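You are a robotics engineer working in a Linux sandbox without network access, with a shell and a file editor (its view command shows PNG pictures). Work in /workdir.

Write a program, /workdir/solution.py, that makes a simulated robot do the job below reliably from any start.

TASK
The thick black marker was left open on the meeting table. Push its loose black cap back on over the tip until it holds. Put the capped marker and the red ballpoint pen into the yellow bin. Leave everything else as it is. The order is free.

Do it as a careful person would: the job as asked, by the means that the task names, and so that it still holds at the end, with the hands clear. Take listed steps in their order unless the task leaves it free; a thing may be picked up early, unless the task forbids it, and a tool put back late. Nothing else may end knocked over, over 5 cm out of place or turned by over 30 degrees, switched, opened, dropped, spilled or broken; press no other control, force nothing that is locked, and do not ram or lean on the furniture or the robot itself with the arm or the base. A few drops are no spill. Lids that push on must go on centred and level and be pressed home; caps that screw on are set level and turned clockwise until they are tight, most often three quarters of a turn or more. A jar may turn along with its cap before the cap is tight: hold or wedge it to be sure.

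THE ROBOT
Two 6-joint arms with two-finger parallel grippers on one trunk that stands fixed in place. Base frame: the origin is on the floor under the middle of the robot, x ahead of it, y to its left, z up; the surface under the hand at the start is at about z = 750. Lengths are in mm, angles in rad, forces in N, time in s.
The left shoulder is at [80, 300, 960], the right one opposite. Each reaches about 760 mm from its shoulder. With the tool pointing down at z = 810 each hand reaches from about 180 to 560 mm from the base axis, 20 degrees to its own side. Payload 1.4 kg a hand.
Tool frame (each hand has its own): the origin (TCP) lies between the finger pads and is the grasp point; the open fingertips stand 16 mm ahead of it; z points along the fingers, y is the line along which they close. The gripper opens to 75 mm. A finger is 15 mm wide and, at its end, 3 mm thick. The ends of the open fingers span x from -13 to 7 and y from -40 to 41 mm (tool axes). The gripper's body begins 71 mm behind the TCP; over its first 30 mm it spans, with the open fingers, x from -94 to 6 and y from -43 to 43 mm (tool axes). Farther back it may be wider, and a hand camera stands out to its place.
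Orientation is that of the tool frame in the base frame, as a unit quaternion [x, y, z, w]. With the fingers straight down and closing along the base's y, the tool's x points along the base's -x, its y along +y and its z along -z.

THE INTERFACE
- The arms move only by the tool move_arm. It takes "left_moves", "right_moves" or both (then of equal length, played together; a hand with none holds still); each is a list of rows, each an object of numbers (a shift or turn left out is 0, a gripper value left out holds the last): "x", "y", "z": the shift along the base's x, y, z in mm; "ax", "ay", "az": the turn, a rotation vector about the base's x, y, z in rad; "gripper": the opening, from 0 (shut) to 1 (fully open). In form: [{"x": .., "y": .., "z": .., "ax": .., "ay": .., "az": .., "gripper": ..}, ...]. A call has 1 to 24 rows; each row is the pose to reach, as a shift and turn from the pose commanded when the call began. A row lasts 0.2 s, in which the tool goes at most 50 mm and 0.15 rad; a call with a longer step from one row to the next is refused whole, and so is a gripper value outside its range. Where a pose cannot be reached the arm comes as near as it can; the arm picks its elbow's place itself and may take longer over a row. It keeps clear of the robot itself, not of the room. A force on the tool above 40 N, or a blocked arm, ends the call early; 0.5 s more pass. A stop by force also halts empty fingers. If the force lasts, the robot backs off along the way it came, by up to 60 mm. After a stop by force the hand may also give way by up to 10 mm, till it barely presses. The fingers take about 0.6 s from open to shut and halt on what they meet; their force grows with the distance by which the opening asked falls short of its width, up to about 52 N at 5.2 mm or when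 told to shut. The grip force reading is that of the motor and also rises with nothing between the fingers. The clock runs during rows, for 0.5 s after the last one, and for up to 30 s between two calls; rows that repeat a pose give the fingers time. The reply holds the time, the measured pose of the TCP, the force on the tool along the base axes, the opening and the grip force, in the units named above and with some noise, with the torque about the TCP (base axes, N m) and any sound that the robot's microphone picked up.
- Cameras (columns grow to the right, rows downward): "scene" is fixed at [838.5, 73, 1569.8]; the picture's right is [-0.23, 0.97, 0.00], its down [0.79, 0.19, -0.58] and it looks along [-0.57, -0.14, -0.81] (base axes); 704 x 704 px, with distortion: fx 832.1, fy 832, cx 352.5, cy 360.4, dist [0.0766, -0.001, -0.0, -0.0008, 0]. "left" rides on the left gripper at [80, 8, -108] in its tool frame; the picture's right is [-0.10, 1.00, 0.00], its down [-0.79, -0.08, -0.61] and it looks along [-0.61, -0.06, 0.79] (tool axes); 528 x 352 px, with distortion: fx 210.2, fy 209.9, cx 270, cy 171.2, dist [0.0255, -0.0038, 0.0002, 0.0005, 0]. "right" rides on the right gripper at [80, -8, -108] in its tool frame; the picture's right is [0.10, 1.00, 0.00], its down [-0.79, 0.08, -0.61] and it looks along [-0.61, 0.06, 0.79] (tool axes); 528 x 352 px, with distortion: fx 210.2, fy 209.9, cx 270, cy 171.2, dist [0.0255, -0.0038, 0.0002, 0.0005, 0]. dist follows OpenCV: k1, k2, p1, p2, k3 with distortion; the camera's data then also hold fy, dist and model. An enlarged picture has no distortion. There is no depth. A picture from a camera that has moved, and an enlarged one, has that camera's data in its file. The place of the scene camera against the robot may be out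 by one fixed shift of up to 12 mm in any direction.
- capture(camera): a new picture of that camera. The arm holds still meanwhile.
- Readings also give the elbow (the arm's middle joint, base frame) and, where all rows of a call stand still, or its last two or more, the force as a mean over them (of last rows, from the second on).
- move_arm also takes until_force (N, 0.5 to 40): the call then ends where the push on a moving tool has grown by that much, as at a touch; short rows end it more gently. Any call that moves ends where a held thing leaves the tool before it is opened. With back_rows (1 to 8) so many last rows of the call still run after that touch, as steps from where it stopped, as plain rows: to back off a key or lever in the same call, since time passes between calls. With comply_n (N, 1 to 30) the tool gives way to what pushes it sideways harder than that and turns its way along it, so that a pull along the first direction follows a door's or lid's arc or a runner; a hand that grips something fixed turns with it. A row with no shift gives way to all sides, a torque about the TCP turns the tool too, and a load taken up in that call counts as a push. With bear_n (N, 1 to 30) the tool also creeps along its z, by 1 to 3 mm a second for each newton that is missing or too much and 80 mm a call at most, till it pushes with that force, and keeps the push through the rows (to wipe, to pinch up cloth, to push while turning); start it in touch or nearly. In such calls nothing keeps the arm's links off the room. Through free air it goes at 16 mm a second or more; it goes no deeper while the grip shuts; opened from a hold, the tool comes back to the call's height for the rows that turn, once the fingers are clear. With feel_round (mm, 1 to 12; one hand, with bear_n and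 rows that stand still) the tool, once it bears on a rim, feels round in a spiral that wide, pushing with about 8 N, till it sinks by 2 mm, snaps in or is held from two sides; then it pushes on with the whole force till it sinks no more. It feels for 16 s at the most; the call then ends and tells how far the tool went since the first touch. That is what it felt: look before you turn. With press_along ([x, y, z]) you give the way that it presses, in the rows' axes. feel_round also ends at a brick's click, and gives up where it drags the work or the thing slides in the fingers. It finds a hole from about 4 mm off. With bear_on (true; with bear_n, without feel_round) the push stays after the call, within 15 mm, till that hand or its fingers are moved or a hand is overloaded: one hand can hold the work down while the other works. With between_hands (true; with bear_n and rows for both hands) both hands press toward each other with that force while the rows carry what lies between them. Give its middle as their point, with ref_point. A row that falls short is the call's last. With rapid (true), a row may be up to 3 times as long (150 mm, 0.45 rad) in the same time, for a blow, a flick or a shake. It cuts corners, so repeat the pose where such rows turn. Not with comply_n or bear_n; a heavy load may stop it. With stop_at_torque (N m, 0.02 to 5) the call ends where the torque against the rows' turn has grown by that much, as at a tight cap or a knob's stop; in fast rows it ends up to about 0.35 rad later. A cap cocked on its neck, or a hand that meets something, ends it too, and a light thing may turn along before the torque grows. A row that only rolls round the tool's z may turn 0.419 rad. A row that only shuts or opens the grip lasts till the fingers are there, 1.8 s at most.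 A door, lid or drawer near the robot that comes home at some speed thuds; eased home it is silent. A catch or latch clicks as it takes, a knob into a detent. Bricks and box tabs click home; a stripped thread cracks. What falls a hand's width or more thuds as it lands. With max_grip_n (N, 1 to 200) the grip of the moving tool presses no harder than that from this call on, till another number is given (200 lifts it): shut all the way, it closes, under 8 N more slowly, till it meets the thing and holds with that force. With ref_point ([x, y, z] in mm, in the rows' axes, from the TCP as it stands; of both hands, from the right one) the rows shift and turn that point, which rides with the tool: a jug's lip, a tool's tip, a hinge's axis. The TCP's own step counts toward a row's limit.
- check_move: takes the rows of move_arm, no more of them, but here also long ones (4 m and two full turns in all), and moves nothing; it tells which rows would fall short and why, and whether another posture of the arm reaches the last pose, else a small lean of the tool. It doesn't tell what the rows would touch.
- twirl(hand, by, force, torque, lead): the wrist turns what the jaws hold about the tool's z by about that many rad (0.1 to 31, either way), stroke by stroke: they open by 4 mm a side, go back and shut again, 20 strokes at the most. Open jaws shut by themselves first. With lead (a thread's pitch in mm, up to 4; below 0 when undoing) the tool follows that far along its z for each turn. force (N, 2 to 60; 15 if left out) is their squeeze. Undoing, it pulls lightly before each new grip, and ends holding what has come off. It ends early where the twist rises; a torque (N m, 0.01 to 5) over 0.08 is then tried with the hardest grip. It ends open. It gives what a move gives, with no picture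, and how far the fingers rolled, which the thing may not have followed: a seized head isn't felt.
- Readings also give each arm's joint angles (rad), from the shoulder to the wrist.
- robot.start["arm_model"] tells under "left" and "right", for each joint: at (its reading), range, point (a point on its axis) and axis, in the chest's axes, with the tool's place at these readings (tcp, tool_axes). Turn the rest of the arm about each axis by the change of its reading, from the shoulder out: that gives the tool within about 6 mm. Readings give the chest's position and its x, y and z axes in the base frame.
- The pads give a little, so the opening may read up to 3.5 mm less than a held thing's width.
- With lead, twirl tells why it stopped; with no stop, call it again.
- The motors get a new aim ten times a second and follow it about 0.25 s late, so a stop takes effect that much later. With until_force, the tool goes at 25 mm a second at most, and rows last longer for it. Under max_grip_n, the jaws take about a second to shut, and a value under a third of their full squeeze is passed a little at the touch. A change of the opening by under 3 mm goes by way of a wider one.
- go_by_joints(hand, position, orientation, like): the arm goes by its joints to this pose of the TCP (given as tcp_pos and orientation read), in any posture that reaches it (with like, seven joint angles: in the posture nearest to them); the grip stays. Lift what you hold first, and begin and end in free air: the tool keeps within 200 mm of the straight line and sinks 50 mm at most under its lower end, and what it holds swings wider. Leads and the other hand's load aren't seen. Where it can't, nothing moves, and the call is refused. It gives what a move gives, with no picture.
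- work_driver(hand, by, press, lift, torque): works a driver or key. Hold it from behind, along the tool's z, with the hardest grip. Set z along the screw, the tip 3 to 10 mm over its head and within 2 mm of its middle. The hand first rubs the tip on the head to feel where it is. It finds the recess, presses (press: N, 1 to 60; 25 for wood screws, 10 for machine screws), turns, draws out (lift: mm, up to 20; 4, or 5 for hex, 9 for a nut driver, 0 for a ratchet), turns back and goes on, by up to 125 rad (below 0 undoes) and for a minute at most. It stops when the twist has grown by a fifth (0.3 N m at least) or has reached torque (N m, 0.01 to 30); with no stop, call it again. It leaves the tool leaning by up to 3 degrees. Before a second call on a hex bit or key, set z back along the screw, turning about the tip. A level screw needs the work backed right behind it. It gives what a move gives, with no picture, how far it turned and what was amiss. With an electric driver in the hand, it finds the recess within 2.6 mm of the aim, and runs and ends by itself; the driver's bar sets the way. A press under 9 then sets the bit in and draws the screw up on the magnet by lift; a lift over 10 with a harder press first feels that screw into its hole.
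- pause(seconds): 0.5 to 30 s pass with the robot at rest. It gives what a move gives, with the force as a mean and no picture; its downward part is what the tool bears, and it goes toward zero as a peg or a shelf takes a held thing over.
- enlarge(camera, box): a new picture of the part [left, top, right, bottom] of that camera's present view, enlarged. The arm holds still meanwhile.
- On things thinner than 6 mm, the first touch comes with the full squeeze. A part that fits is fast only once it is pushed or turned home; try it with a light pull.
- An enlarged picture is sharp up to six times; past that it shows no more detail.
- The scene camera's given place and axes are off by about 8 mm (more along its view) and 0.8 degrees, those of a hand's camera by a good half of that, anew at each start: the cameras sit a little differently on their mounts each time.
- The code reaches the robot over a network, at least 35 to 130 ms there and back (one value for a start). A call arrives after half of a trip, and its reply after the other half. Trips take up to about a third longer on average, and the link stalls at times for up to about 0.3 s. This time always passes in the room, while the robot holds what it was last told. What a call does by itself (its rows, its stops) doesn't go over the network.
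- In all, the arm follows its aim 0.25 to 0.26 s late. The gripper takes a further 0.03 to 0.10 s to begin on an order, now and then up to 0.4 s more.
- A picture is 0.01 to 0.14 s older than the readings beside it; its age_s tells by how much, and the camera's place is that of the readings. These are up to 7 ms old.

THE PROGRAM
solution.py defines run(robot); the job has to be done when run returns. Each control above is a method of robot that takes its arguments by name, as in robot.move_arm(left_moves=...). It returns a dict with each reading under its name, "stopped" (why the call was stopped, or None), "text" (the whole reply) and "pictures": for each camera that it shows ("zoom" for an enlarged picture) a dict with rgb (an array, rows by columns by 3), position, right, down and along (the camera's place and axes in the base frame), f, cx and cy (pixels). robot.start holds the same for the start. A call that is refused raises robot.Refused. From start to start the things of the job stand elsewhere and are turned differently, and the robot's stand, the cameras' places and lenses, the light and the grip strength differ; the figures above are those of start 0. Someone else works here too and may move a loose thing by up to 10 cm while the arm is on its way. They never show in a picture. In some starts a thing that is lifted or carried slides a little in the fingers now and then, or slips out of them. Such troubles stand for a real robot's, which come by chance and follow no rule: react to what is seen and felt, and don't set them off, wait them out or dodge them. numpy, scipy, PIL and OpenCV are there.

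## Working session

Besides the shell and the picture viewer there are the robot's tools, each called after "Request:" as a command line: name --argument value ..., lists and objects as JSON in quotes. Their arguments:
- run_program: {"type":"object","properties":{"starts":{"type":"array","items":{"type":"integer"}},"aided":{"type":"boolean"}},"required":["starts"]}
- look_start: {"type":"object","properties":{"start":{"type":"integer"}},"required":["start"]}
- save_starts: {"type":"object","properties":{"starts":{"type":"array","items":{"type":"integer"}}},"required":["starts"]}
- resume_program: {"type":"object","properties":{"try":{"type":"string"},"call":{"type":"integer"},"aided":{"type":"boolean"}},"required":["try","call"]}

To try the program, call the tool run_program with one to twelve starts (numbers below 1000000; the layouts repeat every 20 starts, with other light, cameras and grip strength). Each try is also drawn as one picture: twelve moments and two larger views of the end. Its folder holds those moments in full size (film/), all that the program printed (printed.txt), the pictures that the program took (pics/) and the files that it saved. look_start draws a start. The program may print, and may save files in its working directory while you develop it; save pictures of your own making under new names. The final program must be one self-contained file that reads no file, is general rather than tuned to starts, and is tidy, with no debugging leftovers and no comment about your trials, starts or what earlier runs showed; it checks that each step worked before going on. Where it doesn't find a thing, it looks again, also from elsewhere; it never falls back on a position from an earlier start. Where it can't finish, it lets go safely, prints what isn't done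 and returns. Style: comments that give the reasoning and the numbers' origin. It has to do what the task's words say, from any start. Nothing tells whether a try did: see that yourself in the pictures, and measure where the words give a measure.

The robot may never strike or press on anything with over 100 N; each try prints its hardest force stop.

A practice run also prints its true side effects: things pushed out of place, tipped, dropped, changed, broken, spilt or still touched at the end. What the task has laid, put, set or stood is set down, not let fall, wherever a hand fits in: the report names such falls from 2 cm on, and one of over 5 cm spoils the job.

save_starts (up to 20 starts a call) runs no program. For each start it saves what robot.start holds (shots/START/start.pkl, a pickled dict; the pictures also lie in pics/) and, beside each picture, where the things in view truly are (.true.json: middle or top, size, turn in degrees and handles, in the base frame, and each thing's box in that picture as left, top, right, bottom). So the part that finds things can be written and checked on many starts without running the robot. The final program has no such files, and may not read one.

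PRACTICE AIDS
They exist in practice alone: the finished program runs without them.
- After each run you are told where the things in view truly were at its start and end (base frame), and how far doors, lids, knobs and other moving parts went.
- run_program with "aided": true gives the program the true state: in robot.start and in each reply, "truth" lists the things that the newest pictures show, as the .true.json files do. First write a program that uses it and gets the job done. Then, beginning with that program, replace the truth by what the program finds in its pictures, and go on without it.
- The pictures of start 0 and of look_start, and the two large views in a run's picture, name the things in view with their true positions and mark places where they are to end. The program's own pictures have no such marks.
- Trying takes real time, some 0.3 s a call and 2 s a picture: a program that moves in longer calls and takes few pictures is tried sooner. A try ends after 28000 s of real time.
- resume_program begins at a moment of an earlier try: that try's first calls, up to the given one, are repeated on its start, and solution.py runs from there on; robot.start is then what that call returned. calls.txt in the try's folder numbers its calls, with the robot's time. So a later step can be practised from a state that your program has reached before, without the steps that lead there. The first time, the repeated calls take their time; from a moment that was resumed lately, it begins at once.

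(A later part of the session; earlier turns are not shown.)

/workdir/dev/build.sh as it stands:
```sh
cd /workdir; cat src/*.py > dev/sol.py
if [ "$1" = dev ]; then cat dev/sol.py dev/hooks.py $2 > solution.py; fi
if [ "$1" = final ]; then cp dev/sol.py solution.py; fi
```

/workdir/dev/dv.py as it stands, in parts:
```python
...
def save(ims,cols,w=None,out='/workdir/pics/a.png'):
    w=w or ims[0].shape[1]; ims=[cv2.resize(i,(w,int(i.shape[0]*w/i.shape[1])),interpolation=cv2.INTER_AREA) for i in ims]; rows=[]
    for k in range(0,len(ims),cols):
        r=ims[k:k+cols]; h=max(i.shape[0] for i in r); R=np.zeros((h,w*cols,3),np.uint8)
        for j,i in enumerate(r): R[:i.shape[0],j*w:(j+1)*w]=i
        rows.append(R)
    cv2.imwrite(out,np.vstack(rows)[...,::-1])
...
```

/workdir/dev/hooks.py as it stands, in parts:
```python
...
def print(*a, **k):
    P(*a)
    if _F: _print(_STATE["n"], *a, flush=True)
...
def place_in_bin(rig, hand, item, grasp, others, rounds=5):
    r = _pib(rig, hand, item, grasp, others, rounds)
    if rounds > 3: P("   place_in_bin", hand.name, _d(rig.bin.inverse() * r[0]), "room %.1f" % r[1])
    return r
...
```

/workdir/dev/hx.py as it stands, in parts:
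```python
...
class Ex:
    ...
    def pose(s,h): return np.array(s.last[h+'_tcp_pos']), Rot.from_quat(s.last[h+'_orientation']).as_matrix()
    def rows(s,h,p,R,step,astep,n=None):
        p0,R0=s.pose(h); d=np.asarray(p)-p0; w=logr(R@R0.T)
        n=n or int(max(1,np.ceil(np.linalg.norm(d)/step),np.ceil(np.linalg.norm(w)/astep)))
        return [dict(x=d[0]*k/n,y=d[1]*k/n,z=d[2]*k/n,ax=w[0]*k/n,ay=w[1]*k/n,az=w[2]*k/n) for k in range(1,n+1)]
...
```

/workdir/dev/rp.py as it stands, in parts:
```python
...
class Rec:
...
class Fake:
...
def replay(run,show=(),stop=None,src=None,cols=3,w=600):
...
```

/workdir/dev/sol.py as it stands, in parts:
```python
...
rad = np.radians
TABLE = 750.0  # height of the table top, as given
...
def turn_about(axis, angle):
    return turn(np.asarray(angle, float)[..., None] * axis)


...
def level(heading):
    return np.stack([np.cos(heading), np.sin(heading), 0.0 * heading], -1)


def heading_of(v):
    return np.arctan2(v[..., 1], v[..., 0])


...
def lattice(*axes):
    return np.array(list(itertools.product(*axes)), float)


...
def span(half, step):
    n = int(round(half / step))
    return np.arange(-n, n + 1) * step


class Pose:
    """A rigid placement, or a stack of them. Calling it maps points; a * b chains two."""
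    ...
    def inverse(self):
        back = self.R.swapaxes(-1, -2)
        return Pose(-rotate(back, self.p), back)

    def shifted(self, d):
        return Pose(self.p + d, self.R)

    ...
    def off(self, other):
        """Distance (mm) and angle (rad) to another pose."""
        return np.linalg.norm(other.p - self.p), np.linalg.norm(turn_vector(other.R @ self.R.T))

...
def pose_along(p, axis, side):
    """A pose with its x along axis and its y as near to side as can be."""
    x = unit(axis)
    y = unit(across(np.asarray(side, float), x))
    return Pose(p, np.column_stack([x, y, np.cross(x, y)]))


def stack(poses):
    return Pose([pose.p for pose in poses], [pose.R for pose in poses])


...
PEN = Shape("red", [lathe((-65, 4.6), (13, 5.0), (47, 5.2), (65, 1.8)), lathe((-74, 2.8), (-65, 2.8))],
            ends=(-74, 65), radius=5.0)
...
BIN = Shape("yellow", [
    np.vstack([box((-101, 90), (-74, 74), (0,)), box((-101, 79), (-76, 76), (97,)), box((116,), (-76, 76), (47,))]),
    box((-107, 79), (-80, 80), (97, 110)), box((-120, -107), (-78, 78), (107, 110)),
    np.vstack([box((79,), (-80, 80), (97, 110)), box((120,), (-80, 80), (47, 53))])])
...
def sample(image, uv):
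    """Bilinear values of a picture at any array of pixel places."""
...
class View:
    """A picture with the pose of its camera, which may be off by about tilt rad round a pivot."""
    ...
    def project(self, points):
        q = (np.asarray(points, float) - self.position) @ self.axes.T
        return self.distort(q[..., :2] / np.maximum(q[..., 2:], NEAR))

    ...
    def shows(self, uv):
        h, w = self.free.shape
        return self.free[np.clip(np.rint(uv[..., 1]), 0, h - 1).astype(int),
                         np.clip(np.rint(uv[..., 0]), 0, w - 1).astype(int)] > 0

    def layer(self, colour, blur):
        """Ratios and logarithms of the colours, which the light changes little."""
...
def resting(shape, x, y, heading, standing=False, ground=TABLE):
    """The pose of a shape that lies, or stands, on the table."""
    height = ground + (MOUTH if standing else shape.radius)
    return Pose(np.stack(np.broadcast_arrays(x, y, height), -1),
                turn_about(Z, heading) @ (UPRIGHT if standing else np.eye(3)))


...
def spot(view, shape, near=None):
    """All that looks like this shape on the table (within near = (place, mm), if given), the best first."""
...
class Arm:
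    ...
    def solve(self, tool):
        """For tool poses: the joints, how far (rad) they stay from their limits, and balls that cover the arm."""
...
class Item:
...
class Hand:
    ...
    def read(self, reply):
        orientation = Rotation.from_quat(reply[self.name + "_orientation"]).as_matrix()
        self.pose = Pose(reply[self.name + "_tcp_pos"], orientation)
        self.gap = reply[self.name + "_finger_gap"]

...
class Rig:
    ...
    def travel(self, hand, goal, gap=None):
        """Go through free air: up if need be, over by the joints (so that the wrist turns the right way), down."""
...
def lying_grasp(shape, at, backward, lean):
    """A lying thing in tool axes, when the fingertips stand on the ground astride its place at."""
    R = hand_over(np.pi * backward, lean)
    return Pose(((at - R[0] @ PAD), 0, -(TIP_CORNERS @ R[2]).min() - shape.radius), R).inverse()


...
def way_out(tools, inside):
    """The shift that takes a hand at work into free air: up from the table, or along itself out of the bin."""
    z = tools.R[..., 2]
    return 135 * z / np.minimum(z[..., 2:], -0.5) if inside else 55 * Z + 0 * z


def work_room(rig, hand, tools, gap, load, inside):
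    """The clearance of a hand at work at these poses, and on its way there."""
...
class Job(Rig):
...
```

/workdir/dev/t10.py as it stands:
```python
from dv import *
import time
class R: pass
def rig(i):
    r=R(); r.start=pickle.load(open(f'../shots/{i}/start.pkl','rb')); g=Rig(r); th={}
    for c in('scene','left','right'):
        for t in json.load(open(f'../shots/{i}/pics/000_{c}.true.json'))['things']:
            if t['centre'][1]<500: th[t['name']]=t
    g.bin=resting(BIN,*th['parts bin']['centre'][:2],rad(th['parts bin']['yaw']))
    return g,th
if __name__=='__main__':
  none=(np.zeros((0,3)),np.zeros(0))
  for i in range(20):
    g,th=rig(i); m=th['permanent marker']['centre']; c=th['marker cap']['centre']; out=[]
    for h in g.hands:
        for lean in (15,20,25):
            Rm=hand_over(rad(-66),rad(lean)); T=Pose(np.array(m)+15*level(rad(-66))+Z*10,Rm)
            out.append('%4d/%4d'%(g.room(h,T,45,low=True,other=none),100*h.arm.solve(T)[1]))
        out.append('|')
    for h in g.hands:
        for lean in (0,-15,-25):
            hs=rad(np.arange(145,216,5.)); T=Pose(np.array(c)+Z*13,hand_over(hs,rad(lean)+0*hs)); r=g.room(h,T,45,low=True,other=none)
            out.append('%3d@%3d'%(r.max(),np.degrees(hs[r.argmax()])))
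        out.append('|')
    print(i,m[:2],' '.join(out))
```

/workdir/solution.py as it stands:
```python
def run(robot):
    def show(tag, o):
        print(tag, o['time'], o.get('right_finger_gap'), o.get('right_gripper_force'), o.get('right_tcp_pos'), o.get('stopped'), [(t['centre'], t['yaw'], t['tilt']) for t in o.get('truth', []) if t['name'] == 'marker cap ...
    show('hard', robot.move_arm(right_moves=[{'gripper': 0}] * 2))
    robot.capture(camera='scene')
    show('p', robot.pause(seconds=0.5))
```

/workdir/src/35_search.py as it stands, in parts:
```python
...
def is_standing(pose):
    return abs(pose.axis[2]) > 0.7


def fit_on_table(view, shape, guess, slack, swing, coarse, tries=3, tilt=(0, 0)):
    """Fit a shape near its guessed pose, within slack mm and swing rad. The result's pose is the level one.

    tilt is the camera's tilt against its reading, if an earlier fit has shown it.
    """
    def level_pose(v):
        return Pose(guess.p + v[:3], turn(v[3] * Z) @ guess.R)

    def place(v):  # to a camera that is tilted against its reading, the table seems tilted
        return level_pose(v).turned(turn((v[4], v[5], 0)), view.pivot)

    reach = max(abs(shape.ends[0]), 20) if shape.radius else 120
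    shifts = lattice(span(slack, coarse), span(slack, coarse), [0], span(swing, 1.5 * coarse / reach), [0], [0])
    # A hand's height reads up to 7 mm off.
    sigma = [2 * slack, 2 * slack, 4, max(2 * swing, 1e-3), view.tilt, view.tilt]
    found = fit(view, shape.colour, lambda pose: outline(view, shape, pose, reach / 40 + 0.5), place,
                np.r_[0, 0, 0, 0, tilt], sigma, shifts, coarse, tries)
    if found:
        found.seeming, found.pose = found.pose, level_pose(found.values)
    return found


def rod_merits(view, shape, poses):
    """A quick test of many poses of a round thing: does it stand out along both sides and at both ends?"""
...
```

```bash
cd /workdir/dev && cat > t20.py <<'EOF'
from t10 import *
import sys
def search(g,hand,shape,grasp,maxfall,rounds=4):
    def rate(values):
        x, y, heading, tip, slope, hover = values.T
        R = turn_about(Z, heading) @ turn_about(Y, slope) @ turn_about(X, tip)
        fall = np.maximum(70 * np.abs(np.sin(slope)), 11 * np.abs(tip))+np.abs(hover)
        poses = g.bin * Pose(np.column_stack([x, y, BIN_FLOOR + shape.radius + fall]), R)
        tools = poses * grasp.inverse()
        room = work_room(g, hand, tools, 2 * shape.radius + LET_GO, (shape, grasp), True)
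        return room-3*np.maximum(fall-maxfall,0),room,fall,tools
    random=np.random.default_rng(0); spread=np.array([50,40,np.pi,0.7,maxfall/70,maxfall/2])
    values=random.uniform(-1,1,(2000,6))*spread
    for k in range(rounds):
        best=values[np.argsort(-rate(values)[0])[:25]]
        values=np.vstack([best,np.repeat(best,16,0)+random.normal(size=(400,6))*np.minimum(spread,[50,40,1,1,.3,10])*.25*.6**k])
    m,room,fall,tools=rate(values); k=m.argmax(); return m[k],values[k],tools[k]
for i,dx in ((1,0),(3,0),(10,22),(3,40)):
    g,th=rig(i); g.bin=g.bin.shifted(dx*X); print('layout',i,g.bin.p)
    for mf in (9,17,40):
        res=[]
        for h in g.hands:
            if h.name=='left' and g.bin.p[1]<-80: continue
            for at in (15,38,55):
                for lean in (-35,-25,-15,0,15,28):
                    m,v,T=search(g,h,CAPPED,lying_grasp(CAPPED,at,0,rad(lean)),mf); res.append((m,h.name[0],at,lean,v,T))
        res.sort(key=lambda r:-r[0])
        print('  fall',mf,' | '.join('%.0f %s at%d ln%d'%r[:4] for r in res[:6]))
        r=res[0]; print('       ',r[4][:2].round(),np.degrees(r[4][2:5]).round(),r[4][5].round(),r[5].p.round())
EOF
time python3 t20.py
```

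```text
layout 1 [601. -35. 750.]
  fall 9 11 r at55 ln-25 | 10 r at55 ln-15 | 7 r at38 ln-25 | 7 r at55 ln0 | 6 r at38 ln15 | 6 l at55 ln-25
        [11. 23.] [-160.   -5.   -5.] 2.0 [557. -40. 787.]
  fall 17 12 r at55 ln-35 | 12 r at55 ln-15 | 11 r at38 ln-25 | 11 r at55 ln-25 | 11 r at38 ln-35 | 10 r at55 ln0
        [14. 22.] [-154.    1.  -12.] 3.0 [564. -44. 801.]
  fall 40 21 r at38 ln-35 | 20 r at55 ln-35 | 17 r at55 ln-25 | 17 l at55 ln-35 | 17 r at15 ln-35 | 16 l at38 ln-35
        [15.  3.] [146. -23. -21.] -9.0 [579. -16. 822.]
layout 3 [ 617. -105.  750.]
  fall 9 13 r at55 ln-15 | 12 r at55 ln-25 | 11 r at55 ln0 | 8 r at38 ln-25 | 7 r at38 ln-15 | 6 r at38 ln0
        [ 9. 21.] [-169.  -10.    0.] 6.0 [ 568. -100.  780.]
  fall 17 14 r at55 ln-25 | 13 r at55 ln0 | 13 r at55 ln-15 | 12 r at55 ln-35 | 11 r at38 ln-25 | 11 r at38 ln-35
        [10. 18.] [-159.    0.   -8.] 8.0 [ 573. -111.  797.]
  fall 40 23 r at38 ln-35 | 22 r at55 ln-35 | 21 r at15 ln-35 | 19 r at55 ln0 | 18 r at38 ln-25 | 17 r at55 ln-25
        [14. -1.] [144. -19. -20.] 15.0 [597. -87. 826.]
layout 10 [579.  -6. 750.]
  fall 9 12 r at55 ln0 | 12 r at55 ln-25 | 11 l at55 ln-15 | 10 l at55 ln-25 | 10 r at55 ln-15 | 9 l at38 ln-15
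        [ 1. 22.] [166. -21.   5.] 3.0 [526.  31. 775.]
  fall 17 14 r at55 ln-25 | 14 r at55 ln0 | 13 r at55 ln-15 | 12 r at55 ln-35 | 12 l at55 ln-15 | 12 l at55 ln-25
        [ 6. 38.] [189. -25. -13.] 1.0 [531.  22. 802.]
  fall 40 22 r at38 ln-35 | 22 r at55 ln-35 | 21 l at55 ln-35 | 21 l at38 ln-35 | 19 l at55 ln-25 | 19 r at55 ln-25
        [10. 12.] [157. -24. -23.] 11.0 [555.  20. 826.]
layout 3 [ 657. -105.  750.]
  fall 9 6 r at55 ln28 | 6 r at55 ln-25 | 5 r at55 ln-15 | 5 r at55 ln-35 | 5 r at38 ln15 | 4 r at55 ln15
        [25.  4.] [-53.  30.   7.] -0.0 [ 713. -143.  775.]
  fall 17 10 r at38 ln-35 | 9 r at55 ln-35 | 7 r at55 ln-15 | 6 r at55 ln-25 | 6 r at55 ln28 | 5 r at38 ln15
        [9. 3.] [160. -19. -14.] 0.0 [626. -93. 799.]
  fall 40 13 r at38 ln-35 | 12 r at55 ln-35 | 10 r at15 ln-35 | 9 r at55 ln0 | 9 r at55 ln-25 | 9 r at38 ln-25
        [12.  6.] [138. -28. -23.] 7.0 [636. -78. 822.]
real	0m32.600s
user	0m32.736s
sys	0m0.412s
```

```bash
cd /workdir/dev && cat > multi.py <<'EOF'
"""python multi.py run:n,n run:n ... -> one sheet with overlays"""
import sys,io,contextlib,cv2,numpy as np
import rp,dv
ims=[]; save=dv.save; dv.save=lambda out,c,w: ims.extend(out)
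a=sys.argv[1:]; new='new' in a; opt={k:int(v) for k,v in (x.split('=') for x in a if '=' in x)}
for x in a:
    if ':' in x:
        run,ns=x.split(':')
        with contextlib.redirect_stdout(io.StringIO()): rp.replay(run,[int(n) for n in ns.split(',')],src='new' if new else None)
save(ims,opt.get('cols',3),opt.get('w',600))
EOF
cd ..; for r in 011_start4 011_start9; do grep -B4 "Setback" runs/$r/printed.txt | grep "fit_on_table black\|travel\|Setback" | cut -c1-150; done; cd dev; python3 multi.py 011_start7:172 011_start10:198,190 011_start11:163 011_start3:51 011_start4:173
```

```text
141  192.3   -> travel left [401.1 296.2 892.5] hd179 lean1 off 8.4
142  195.8   -> travel right [373.5 67.0 817.2] hd-100 lean24 off 8.1
144  195.8         fit_on_table black (-68, 75.0) 0.65/1.00 [380.9 139.9 755.9] hd-97 el0 v [-2.  23.3 -1.5  2.9  0.7 -0.2]
Setback: the marker is no longer where it was.
 41   62.8         fit_on_table black (-68, 68.0) 0.85/0.68 [316.8 145.2 759.2] hd-64 el0 v [-5.2 -2.6  1.7 -1.4 -1.2 -0.1]
 43   64.7         fit_on_table black (-68, 68.0) 0.70/1.00 [315.3 148.9 761.3] hd-64 el0 v [-1.5  3.7  2.1 -0.4 -0.7  0.4]
Setback: the marker is no longer where it was.
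 51   73.8         fit_on_table black (-68, 68.0) 0.75/1.00 [317.8 141.8 750.1] hd-63 el0 v [ 9.3 -6.6 -1.6 -0.3 -1.6 -0.9]
 55   77.8         fit_on_table black (-68, 68.0) 0.68/1.00 [318.8 141.1 750.4] hd-63 el0 v [ 0.9 -0.7  0.3  0.2 -2.5 -1.6]
Setback: the marker is no longer where it was.
 60   81.3         fit_on_table black (-68, 68.0) 0.93/0.71 [316.9 144.7 756.3] hd-63 el0 v [ 0.8 -1.1 -0.8 -0.5 -2.  -1.2]
 63   84.2         fit_on_table black (-68, 68.0) 0.67/1.00 [316.0 145.2 758.1] hd-64 el0 v [-0.9  0.5  1.8 -0.3 -1.2 -1.7]
Setback: the marker is no longer where it was.
```

View /workdir/pics/a.png

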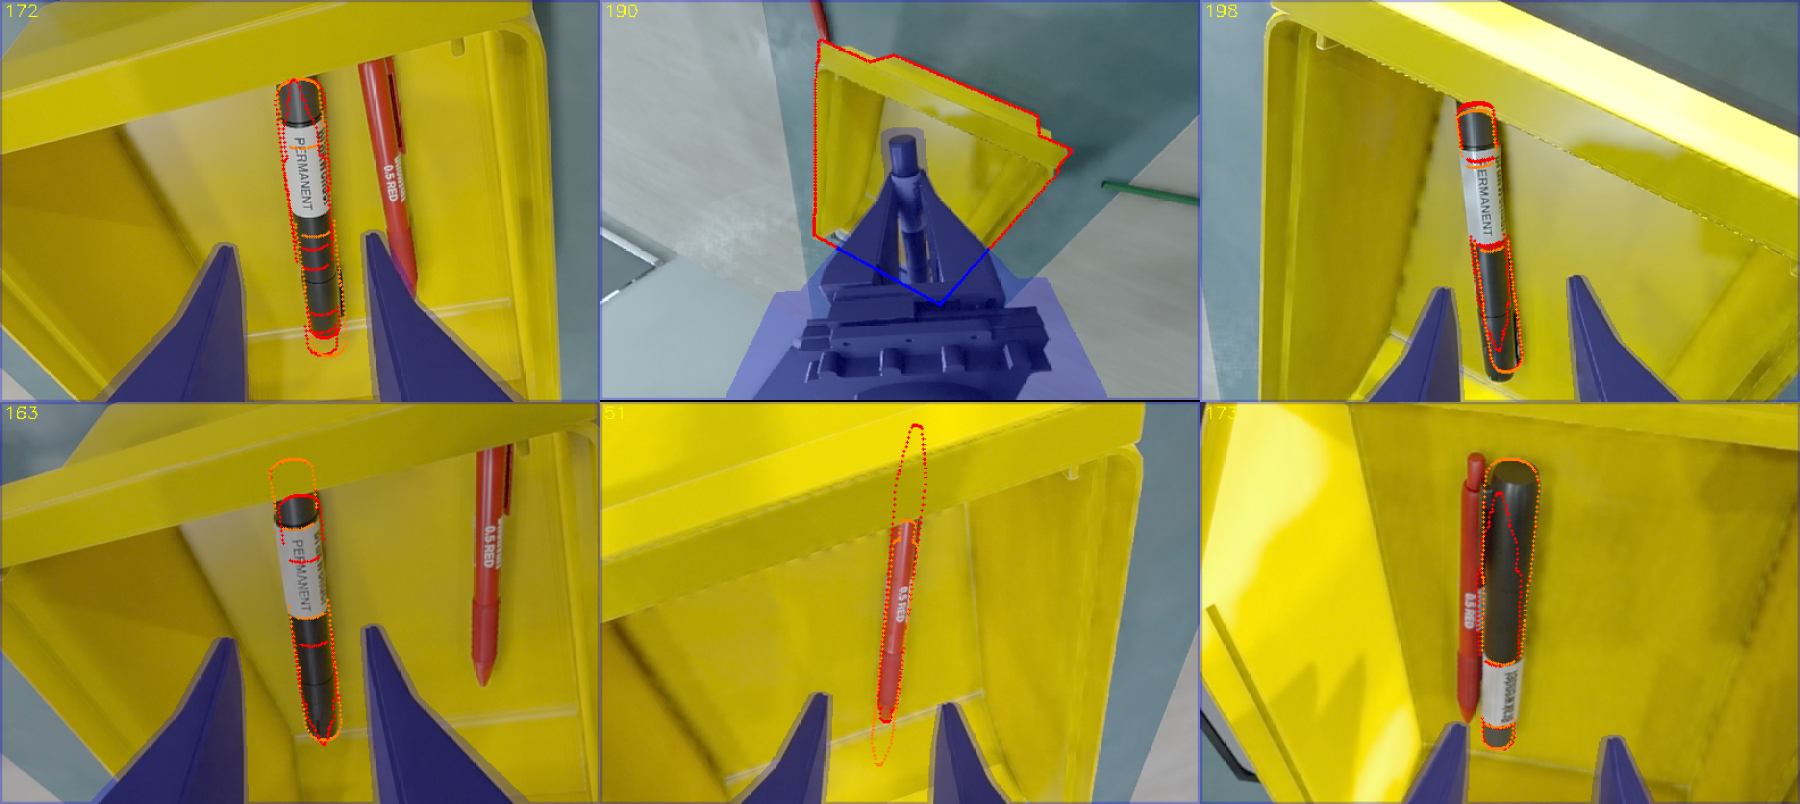

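```bash
cd /workdir/dev && python3 multi.py 011_start9:43,55,63 011_start4:144,154 010_start2:114
```

```text
(no output)
```

View /workdir/pics/a.png

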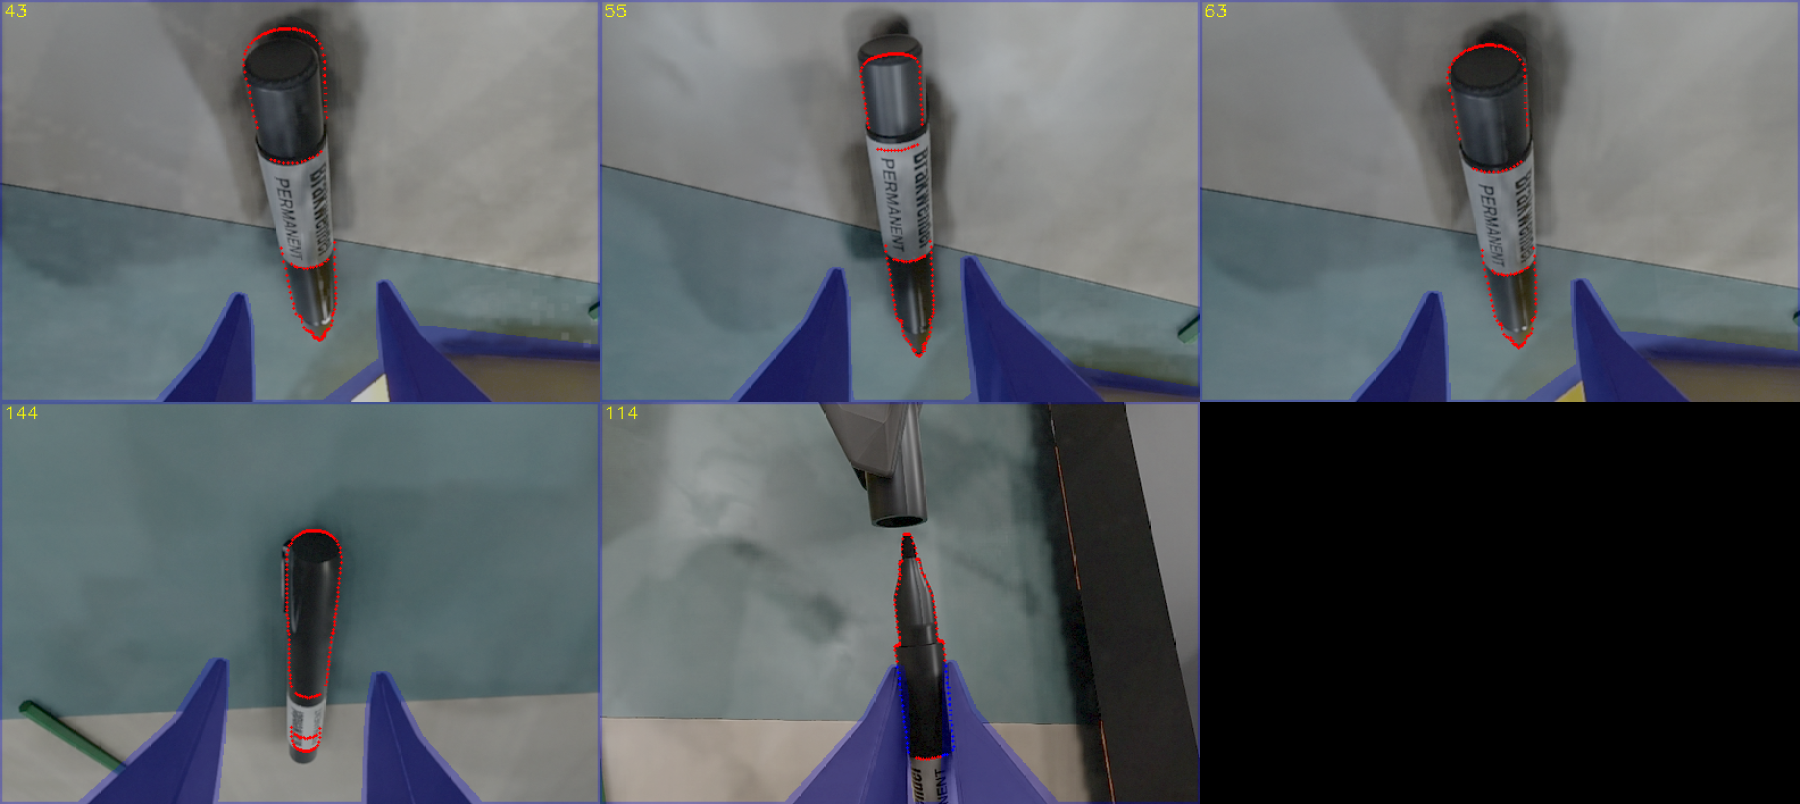

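```bash
cd /workdir/dev && cat > collect.py <<'EOF'
"""python collect.py RUNPREFIX.. -> /tmp/set/RUN.pkl : views used in confirm/track with guess and truth"""
import sys,io,contextlib,glob,os,pickle,numpy as np
import rp
os.makedirs('/tmp/set',exist_ok=True)
def collect(run):
    rec=rp.Rec(run); g={'__name__':'sol','_REPLAY':True}
    exec(compile(open(rec.dir+'/solution.py').read(),'sol','exec'),g); out=[]; Job=g['Job']
    tv=Job.table_view
    def table_view(s,hand,item,place,at=None,margin=0.0):
        v=tv(s,hand,item,place,at,margin); fr=sys._getframe(1); kind=fr.f_code.co_name
        guess=fr.f_locals.get('guess') or item.pose
        t=g['_STATE']['truth']; names={g[k].ends:k for k in('PEN','MARKER','CAP','CAPPED')}
        out.append(dict(run=run,n=g['_STATE']['n'],kind=kind,slack=fr.f_locals.get('slack'),shape=names[item.shape.ends],hand=hand and hand.name,
            guess=guess and (guess.p,guess.R),place=place,bin=(s.bin.p,s.bin.R),truth={k:dict(x) for k,x in t.items()},name=g['_TN'][item.name],
            view={**{k:x for k,x in vars(v).items() if k not in('layers','rgb')},'rgb':v.rgb.astype(np.uint8)}))
        return v
    Job.table_view=table_view
    with contextlib.redirect_stdout(io.StringIO()): g['run'](rp.Fake(rec))
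    pickle.dump(out,open(f'/tmp/set/{run}.pkl','wb')); print(run,len(out))
if __name__=='__main__':
    from multiprocessing import Pool
    runs=[os.path.basename(d) for a in sys.argv[1:] for d in sorted(glob.glob(f'/workdir/runs/{a}*'))]
    Pool(2).map(collect,runs,1)
EOF
cat > tset.py <<'EOF'
from dv import *
import sol
def load(pat='*'):
    for f in sorted(glob.glob(f'/tmp/set/{pat}.pkl')):
        for d in pickle.load(open(f,'rb')):
            v=View.__new__(View); vars(v).update(d['view']); v.rgb=v.rgb.astype(np.float32); v.layers={}
            d['view']=v; d['S']=getattr(sol,d['shape']); d['guess']=d['guess'] and Pose(*d['guess']); d['bin']=Pose(*d['bin']); d['T']=d['truth'].get(d['name'])
            yield d
EOF
export OMP_NUM_THREADS=1; time python3 collect.py 010 011; du -sh /tmp/set
```

```text
355M	/tmp/set
real	3m6.071s
user	5m27.687s
sys	0m26.251s
```

```bash
cd /workdir && python3 - <<'EOF'
def sub(f,a,b):
    s=open(f).read(); assert s.count(a)==1,(f,a,s.count(a)); open(f,'w').write(s.replace(a,b))
sub('src/35_search.py','''    shifts = lattice(span(slack, coarse), span(slack, coarse), [0], span(swing, 1.5 * coarse / reach), [0], [0])
''','''    # From close by, a long thing's length in the picture depends much on the hand's height.
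    heights = span(8, 4) if view.position[2] - TABLE < 200 and reach > 30 else [0]
    shifts = lattice(span(slack, coarse), span(slack, coarse), heights, span(swing, 1.5 * coarse / reach), [0], [0])
''')
EOF
bash dev/build.sh; cd dev; cat > t21.py <<'EOF'
from tset import *
import time
def dark(v,S,pose):
    pts=np.vstack([np.outer(np.linspace(S.ends[0]+3,S.ends[1]-3,14),X)+d for d in lattice([0],(-4,0,4),(-4,0,4))])
    uv=v.project(pose(pts)); ok=v.shows(uv)
    b=sample(v.layer('black',1.0),uv[ok])[:,0]; tab=np.median(v.layer('black',1.0)[...,0][v.free>0])
    return tab-np.percentile(b,33) if ok.any() else 0
rng=np.random.default_rng(0); rows=[]
for d in load():
    if d['kind']!='track': continue
    v,S,g,sl=d['view'],d['S'],d['guess'],d['slack']; sw=0 if is_standing(g) else sl/150
    t=time.time(); f=fit_on_table(v,S,g,sl,sw,1+sl/12); t=time.time()-t
    def st(f): return f.score,float(rod_merits(v,S,stack([f.seeming]))[0]),dark(v,S,f.seeming),f.seen
    rows.append((d['run'],d['n'],d['shape'],'pos',sl,*st(f),t))
    if sl<10:
      for k in range(2):
        dd=level(heading_of(g.axis)+k*rng.uniform(0,6.3))*rng.uniform(20,45)*rng.choice([-1,1])
        h=fit_on_table(v,S,g.shifted(dd),sl,sw,1+sl/12)
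        if h and h.seen>0.25 and h.seeming.off(f.seeming)[0]>8: rows.append((d['run'],d['n'],d['shape'],'neg',sl,*st(h),0))
pickle.dump(rows,open('/tmp/r21.pkl','wb'))
for sh in('PEN','MARKER','CAPPED','CAP'):
    for k in('pos','neg'):
        a=np.array([r[5:] for r in rows if r[2]==sh and r[3]==k]); q=[0,5,25,50] if k=='pos' else [50,75,95,100]
        print(sh,k,len(a),'score',np.percentile(a[:,0],q).round(2),'rod',np.percentile(a[:,1],q).round(2),'mean',np.percentile(a[:,:2].mean(1),q).round(2),'dark',np.percentile(a[:,2],q).round(2),'t %.2f'%a[:,4].max())
for r in rows:
    if r[3]=='pos' and (r[5]+r[6])/2<0.8: print(r[:5],np.round(r[5:9],2))
EOF
time python3 t21.py
```

```text
PEN pos 31 score [0.45 0.46 0.85 0.87] rod [0.28 0.3  0.84 0.96] mean [0.36 0.38 0.84 0.92] dark [-0.25 -0.22 -0.17 -0.09] t 0.26
PEN neg 18 score [0.49 0.56 0.64 0.67] rod [0.54 0.59 0.88 0.9 ] mean [0.52 0.57 0.76 0.78] dark [-0.04  0.22  0.34  0.35] t 0.00
MARKER pos 56 score [0.7  0.77 0.84 0.89] rod [0.57 0.66 0.85 0.9 ] mean [0.67 0.75 0.84 0.9 ] dark [0.81 0.85 1.04 1.21] t 0.26
MARKER neg 52 score [0.39 0.47 0.54 0.65] rod [0.41 0.5  0.62 0.7 ] mean [0.42 0.47 0.55 0.62] dark [1.   1.23 1.46 1.74] t 0.00
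CAPPED pos 61 score [0.76 0.8  0.86 0.9 ] rod [0.52 0.56 0.85 0.87] mean [0.68 0.69 0.86 0.89] dark [0.65 0.66 0.73 0.81] t 0.37
CAPPED neg 60 score [0.43 0.47 0.56 0.57] rod [0.43 0.48 0.65 0.82] mean [0.44 0.48 0.6  0.69] dark [0.78 0.88 1.44 1.55] t 0.00
CAP pos 40 score [0.7  0.83 0.88 0.94] rod [0.73 0.96 0.99 0.99] mean [0.72 0.9  0.93 0.97] dark [1.17 1.27 1.42 1.59] t 0.09
CAP neg 49 score [0.22 0.3  0.42 0.65] rod [0.3  0.41 0.85 0.99] mean [0.25 0.36 0.65 0.75] dark [0.03 0.38 1.72 1.97] t 0.00
('010_start0', 188, 'CAPPED', 'pos', 20) [0.85 0.64 1.51 1.  ]
('010_start0', 191, 'CAPPED', 'pos', 8) [0.8  0.56 1.43 1.  ]
('011_start10', 16, 'PEN', 'pos', 20) [0.46 0.36 0.06 0.82]
('011_start10', 23, 'PEN', 'pos', 20) [ 0.68  0.83 -0.05  1.  ]
('011_start10', 29, 'PEN', 'pos', 20) [0.47 0.28 0.19 0.85]
('011_start10', 35, 'PEN', 'pos', 20) [ 0.72  0.84 -0.06  0.99]
('011_start10', 41, 'PEN', 'pos', 20) [0.45 0.28 0.31 0.8 ]
('011_start10', 47, 'PEN', 'pos', 20) [ 0.7   0.71 -0.01  1.  ]
('011_start10', 53, 'PEN', 'pos', 20) [0.45 0.32 0.18 0.81]
('011_start10', 70, 'MARKER', 'pos', 20) [0.79 0.79 1.04 1.  ]
('011_start11', 146, 'CAPPED', 'pos', 8) [0.79 0.73 1.15 1.  ]
('011_start3', 177, 'CAP', 'pos', 8) [0.7  0.73 1.79 1.  ]
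('011_start4', 144, 'CAPPED', 'pos', 20) [0.83 0.54 1.4  1.  ]
('011_start4', 153, 'CAPPED', 'pos', 20) [0.84 0.52 1.31 1.  ]
('011_start4', 155, 'CAPPED', 'pos', 8) [0.79 0.56 1.37 1.  ]
('011_start7', 44, 'MARKER', 'pos', 20) [0.92 0.66 0.87 0.62]
('011_start7', 46, 'MARKER', 'pos', 8) [0.79 0.57 0.97 1.  ]
('011_start8', 152, 'CAPPED', 'pos', 8) [0.8  0.62 1.54 1.  ]
('011_start9', 43, 'MARKER', 'pos', 8) [0.7  0.66 1.06 1.  ]
('011_start9', 55, 'MARKER', 'pos', 8) [0.77 0.77 1.15 1.  ]
('011_start9', 63, 'MARKER', 'pos', 8) [0.72 0.61 1.07 1.  ]
('011_start9', 74, 'MARKER', 'pos', 8) [0.77 0.81 1.14 1.  ]
('011_start9', 165, 'CAPPED', 'pos', 20) [0.83 0.7  1.28 1.  ]
('011_start9', 167, 'CAPPED', 'pos', 8) [0.76 0.7  1.34 1.  ]
real	0m45.668s
user	1m17.204s
sys	0m2.204s
```

```bash
cd /workdir/dev; cat > t22.py <<'EOF'
from tset import *
from t21d import dark
rows=[]
for d in load():
    if d['kind']=='track' or d['shape']=='PEN': continue
    v,S,g=d['view'],d['S'],d['guess']
    fs=spot(v,S,(g.p,40) if d['kind']=='confirm' else None)[:3]
    for f in fs:
        e=np.linalg.norm(f.pose.p[:2]-d['T']['centre'][:2])
        rows.append((d['run'],d['n'],d['shape'],d['kind'],e,f.score,dark(v,S,f.seeming),is_standing(f.pose),d['T']['tilt']<45,f.pose.p.round()))
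pickle.dump(rows,open('/tmp/r22.pkl','wb'))
for sh in('MARKER','CAPPED','CAP'):
  for kind in('likely_places','find','confirm'):
    for k in('pos','neg'):
        a=np.array([r[5:7] for r in rows if r[2]==sh and r[3]==kind and (r[4]<25 if k=='pos' else r[4]>50) and r[5]>0.6 and (k=='neg' or r[7]==r[8])]); q=[0,5,25,50] if k=='pos' else [50,75,95,100]
        if len(a): print(sh,kind,k,len(a),'score',np.percentile(a[:,0],q).round(2),'dark',np.percentile(a[:,1],q).round(2))
for r in rows:
    if r[4]>50 and r[5]>0.66 and r[6]>0.5 and r[3]!='likely_places': print(r[:4],np.round(r[4:7],2),r[7],r[9])
EOF
python3 - <<'EOF'
s=open('t21.py').read(); open('t21d.py','w').write(s[:s.index('rng=')])
EOF
time python3 t22.py
```

```text
MARKER likely_places pos 12 score [0.86 0.87 0.91 0.93] dark [0.86 0.91 1.22 1.31]
MARKER likely_places neg 22 score [0.68 0.71 0.78 0.81] dark [0.59 0.94 1.51 1.58]
MARKER find pos 15 score [0.84 0.89 0.93 0.94] dark [0.51 0.63 0.81 0.88]
MARKER find neg 11 score [0.61 0.64 0.71 0.75] dark [0.38 0.64 1.08 1.18]
MARKER confirm pos 30 score [0.79 0.82 0.87 0.93] dark [0.69 0.73 0.85 0.92]
CAPPED find pos 3 score [0.92 0.92 0.92 0.92] dark [0.89 0.9  0.91 0.92]
CAPPED find neg 1 score [0.63 0.63 0.63 0.63] dark [0.56 0.56 0.56 0.56]
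CAPPED confirm pos 38 score [0.68 0.72 0.83 0.84] dark [0.73 0.73 0.76 0.89]
CAPPED confirm neg 1 score [0.66 0.66 0.66 0.66] dark [1.49 1.49 1.49 1.49]
CAP likely_places pos 12 score [0.91 0.92 0.95 0.96] dark [1.68 1.74 1.87 1.9 ]
CAP likely_places neg 21 score [0.78 0.81 0.86 0.87] dark [1.06 1.33 2.19 2.22]
CAP find pos 24 score [0.83 0.87 0.92 0.95] dark [1.27 1.29 1.83 1.91]
CAP find neg 72 score [0.72 0.76 0.81 0.83] dark [0.47 0.69 0.96 1.21]
CAP confirm pos 21 score [0.74 0.78 0.86 0.93] dark [1.36 1.46 1.68 1.81]
CAP confirm neg 5 score [0.67 0.71 0.72 0.73] dark [0.84 1.   1.03 1.03]
('010_start0', 76, 'CAP', 'find') [279.78   0.81   1.07] False [524. 170. 758.]
('010_start6', 88, 'CAP', 'find') [343.47   0.74   0.52] False [477. 295. 759.]
('010_start6', 100, 'CAP', 'find') [364.53   0.73   0.53] False [468. 324. 759.]
('010_start6', 108, 'CAP', 'find') [455.62   0.77   0.94] False [ 740. -120.  758.]
('010_start6', 108, 'CAP', 'find') [397.44   0.75   0.71] False [ 679. -124.  760.]
('010_start6', 108, 'CAP', 'find') [364.34   0.67   0.58] False [656. -81. 759.]
('010_start6', 117, 'CAP', 'find') [359.01   0.75   0.56] False [456. 324. 765.]
('010_start6', 121, 'CAP', 'find') [419.66   0.8    0.82] False [707. 106. 765.]
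('011_start1', 47, 'MARKER', 'find') [368.37   0.66   1.18] False [729.  74. 758.]
('011_start1', 86, 'CAP', 'find') [241.02   0.7    0.54] False [490. 147. 759.]
('011_start10', 66, 'MARKER', 'find') [439.26   0.75   0.97] False [794.  90. 758.]
('011_start3', 95, 'CAP', 'find') [237.01   0.74   0.72] False [482.  98. 759.]
('011_start3', 113, 'CAP', 'find') [452.76   0.81   0.53] False [646.  18. 759.]
('011_start3', 113, 'CAP', 'find') [472.     0.8    0.65] False [670.  23. 759.]
('011_start3', 113, 'CAP', 'find') [491.65   0.76   0.72] False [693.  24. 758.]
('011_start3', 116, 'CAP', 'find') [516.71   0.73   0.74] False [724.  29. 759.]
('011_start3', 126, 'CAP', 'find') [443.59   0.83   0.55] False [635.  18. 759.]
('011_start3', 128, 'CAP', 'find') [473.38   0.78   0.86] False [675.  28. 759.]
('011_start3', 128, 'CAP', 'find') [227.22   0.68   0.54] False [469. 173. 759.]
('011_start3', 132, 'CAP', 'find') [426.66   0.68   0.92] False [605.   3. 759.]
('011_start3', 136, 'CAP', 'find') [396.11   0.83   1.21] True [541. -28. 777.]
('011_start3', 136, 'CAP', 'find') [495.08   0.76   1.11] False [692.  15. 765.]
('011_start3', 137, 'CAP', 'confirm') [458.74   0.67   0.51] False [616. -37. 769.]
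('011_start3', 141, 'CAP', 'find') [627.44   0.81   0.69] False [ 702. -194.  765.]
('011_start3', 141, 'CAP', 'find') [688.46   0.79   0.85] False [ 775. -205.  765.]
('011_start3', 141, 'CAP', 'find') [682.67   0.76   0.82] True [ 764. -208.  777.]
('011_start3', 143, 'CAP', 'find') [652.97   0.77   0.98] False [ 717. -215.  759.]
('011_start3', 143, 'CAP', 'find') [693.61   0.75   0.95] False [ 774. -214.  759.]
('011_start3', 143, 'CAP', 'find') [6.9484e+02 7.1000e-01 6.5000e-01] True [ 774. -216.  771.]
('011_start3', 144, 'CAP', 'confirm') [653.82   0.73   1.  ] False [ 717. -216.  759.]
('011_start3', 144, 'CAP', 'confirm') [634.37   0.71   1.03] False [ 701. -205.  760.]
('011_start3', 152, 'CAP', 'find') [637.35   0.76   0.78] True [ 705. -206.  777.]
('011_start3', 152, 'CAP', 'find') [678.4    0.75   0.74] True [ 764. -202.  777.]
('011_start3', 160, 'CAP', 'find') [284.6    0.74   0.61] False [503. 107. 758.]
('011_start3', 207, 'CAP', 'find') [346.27   0.73   0.51] False [669.  21. 759.]
('011_start4', 77, 'CAP', 'find') [429.47   0.77   0.65] False [757.  90. 759.]
('011_start7', 77, 'CAP', 'find') [373.95   0.76   0.67] False [521. 283. 759.]
('011_start8', 87, 'CAP', 'find') [296.77   0.69   0.55] False [502. 206. 759.]
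real	0m44.143s
user	0m57.973s
sys	0m1.026s
```

```bash
cd /workdir/dev; grep -B3 "bin has been moved" ../runs/011_start8/printed.txt | cut -c1-150; cat > t23.py <<'EOF'
from t10 import *
from rp import Rec
for run,i,n,binp,item in (('011_start10',10,14,(545.4,-29,-6),None),('010_start6',6,28,(542.7,43.5,101),1)):
    g,th=rig(i); r=Rec(run); L=g.hands[0]
    for h in g.hands: h.read(r.log[n][2])
    g.bin=resting(BIN,binp[0],binp[1],rad(binp[2]))
    goal=L.home
    if item:
        L.item=Item('pen',PEN); L.grasp=pose_along((-20.3,.6,8.9),(np.cos(.25),0,np.sin(.25)),Y)
        P,room=place_in_bin(g,L,L.item,L.grasp,[]); goal=P*L.grasp.inverse(); goal=goal.shifted(way_out(goal,True))
    print(L.pose.p,L.arm.solve(L.pose)[0].round(2),L.arm.solve(L.pose)[1],'->',L.arm.solve(goal)[0].round(2)); print(L.arm.range.T)
    rooms=[]; orig=g.room
    def room(*a,**k):
        x=orig(*a,**k); rooms.append((x,a[1])); return x
    g.room=room; g.send=lambda *a,**k:None
    try: g.travel(L,goal); print('ok')
    except Setback as e: print(e)
    for x,w in rooms[:6]: print(x[::3].round().astype(int), (100*L.arm.solve(w)[1]).min().round())
    print(sorted([round(x.min()) for x,w in rooms[6:]])[-10:])
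EOF
python3 t23.py
```

```text
 36   53.6 find marker
 37   59.2   -> travel right [398.6 -304.1 895.3] hd-179 lean1 off 10.9
 38   59.2         fit_on_table yellow (0, 0) 0.65/1.00 [622.3 -154.8 763.3] hd108 el0 v [ -0.  -12.9   0.4  -0.   -0.   -0. ]
Setback: the bin has been moved.
[ 406.6 -143.8  824.9] [ 1.11  1.3   0.54  1.22  2.05 -1.75] 0.07015296313102085 -> [ 0.    0.46  1.63  1.04  1.58 -0.  ]
[[-2.58309 -1.53589  0.03491 -1.53589  0.03491 -2.05949]
 [ 3.01942  2.05949  3.05433  1.53589  3.10669  2.05949]]
ok
[  7   7   7   8 -11 -24 -32 -33 -34 -31 -16  -2  12  28  42  43  44  45
  46  47  47  48  49  50  50  50] 7.0
[ 7  3 -3  0  1  2  4  8  9  9 10 19 26 28 31 33 35 37 40 42 44 47 49 50
 50 50] -5.0
[ 7  0 -9  0  1  2  4  7 10 12 14 16 18 20 22 24 26 28 30 32 34 36 38 41
 46 50] -13.0
[  7  -3 -17  -5  -4  -2   0   1   3   5   6   8  10  11  13  15  17  18
  20  22  23  25  27  33  41  50] -23.0
[  7  -7 -29 -12 -11 -10  -9  -8  -6  -5  -4  -3  -1   0   1   2   3   5
   6   7   8  10  11  21  36  50] -38.0
[  7 -13 -46 -20 -20 -20 -19 -19 -18 -18 -17 -17 -16 -16 -15 -15 -14 -14
 -14 -13 -13 -12 -12   6  29  50] -60.0
[-12, -12, -10, -9, -8, -7, -7, -6, -3, -2]
[ 391.9 -119.   797.8] [ 1.06  1.23  0.7   1.21  1.85 -1.71] 0.16966943694260478 -> [ 1.17  2.34  0.24  3.24  2.59 -0.82]
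[[-2.58309 -1.53589  0.03491 -1.53589  0.03491 -2.05949]
 [ 3.01942  2.05949  3.05433  1.53589  3.10669  2.05949]]
ok
[   7    7    7    0  -19  -33  -44  -52  -56  -57  -55  -61  -66  -80
  -92 -103 -113 -122 -139 -159 -177 -196 -213 -315 -315 -315] -174.0
[   7    7    7    2  -11  -21  -26  -28  -28  -39  -51  -62  -74  -85
  -97 -108 -119 -131 -142 -154 -165 -176 -188 -195 -255 -315] -191.0
[   7   15   13   11    8   -3  -14  -25  -37  -48  -59  -70  -81  -92
 -104 -115 -126 -137 -148 -159 -170 -181 -193 -189 -244 -315] -196.0
[   7   13    8    4   -6  -16  -27  -38  -48  -59  -70  -80  -91 -102
 -112 -123 -134 -144 -155 -166 -176 -187 -198 -192 -232 -315] -201.0
[   7   10   -5  -13  -22  -31  -41  -50  -59  -68  -78  -87  -96 -106
 -115 -124 -133 -143 -152 -161 -171 -180 -189 -197 -217 -315] -203.0
[   7    5  -15  -21  -30  -38  -47  -56  -64  -73  -81  -90  -98 -107
 -115 -124 -133 -141 -150 -158 -167 -175 -184 -203 -199 -315] -203.0
[]
```

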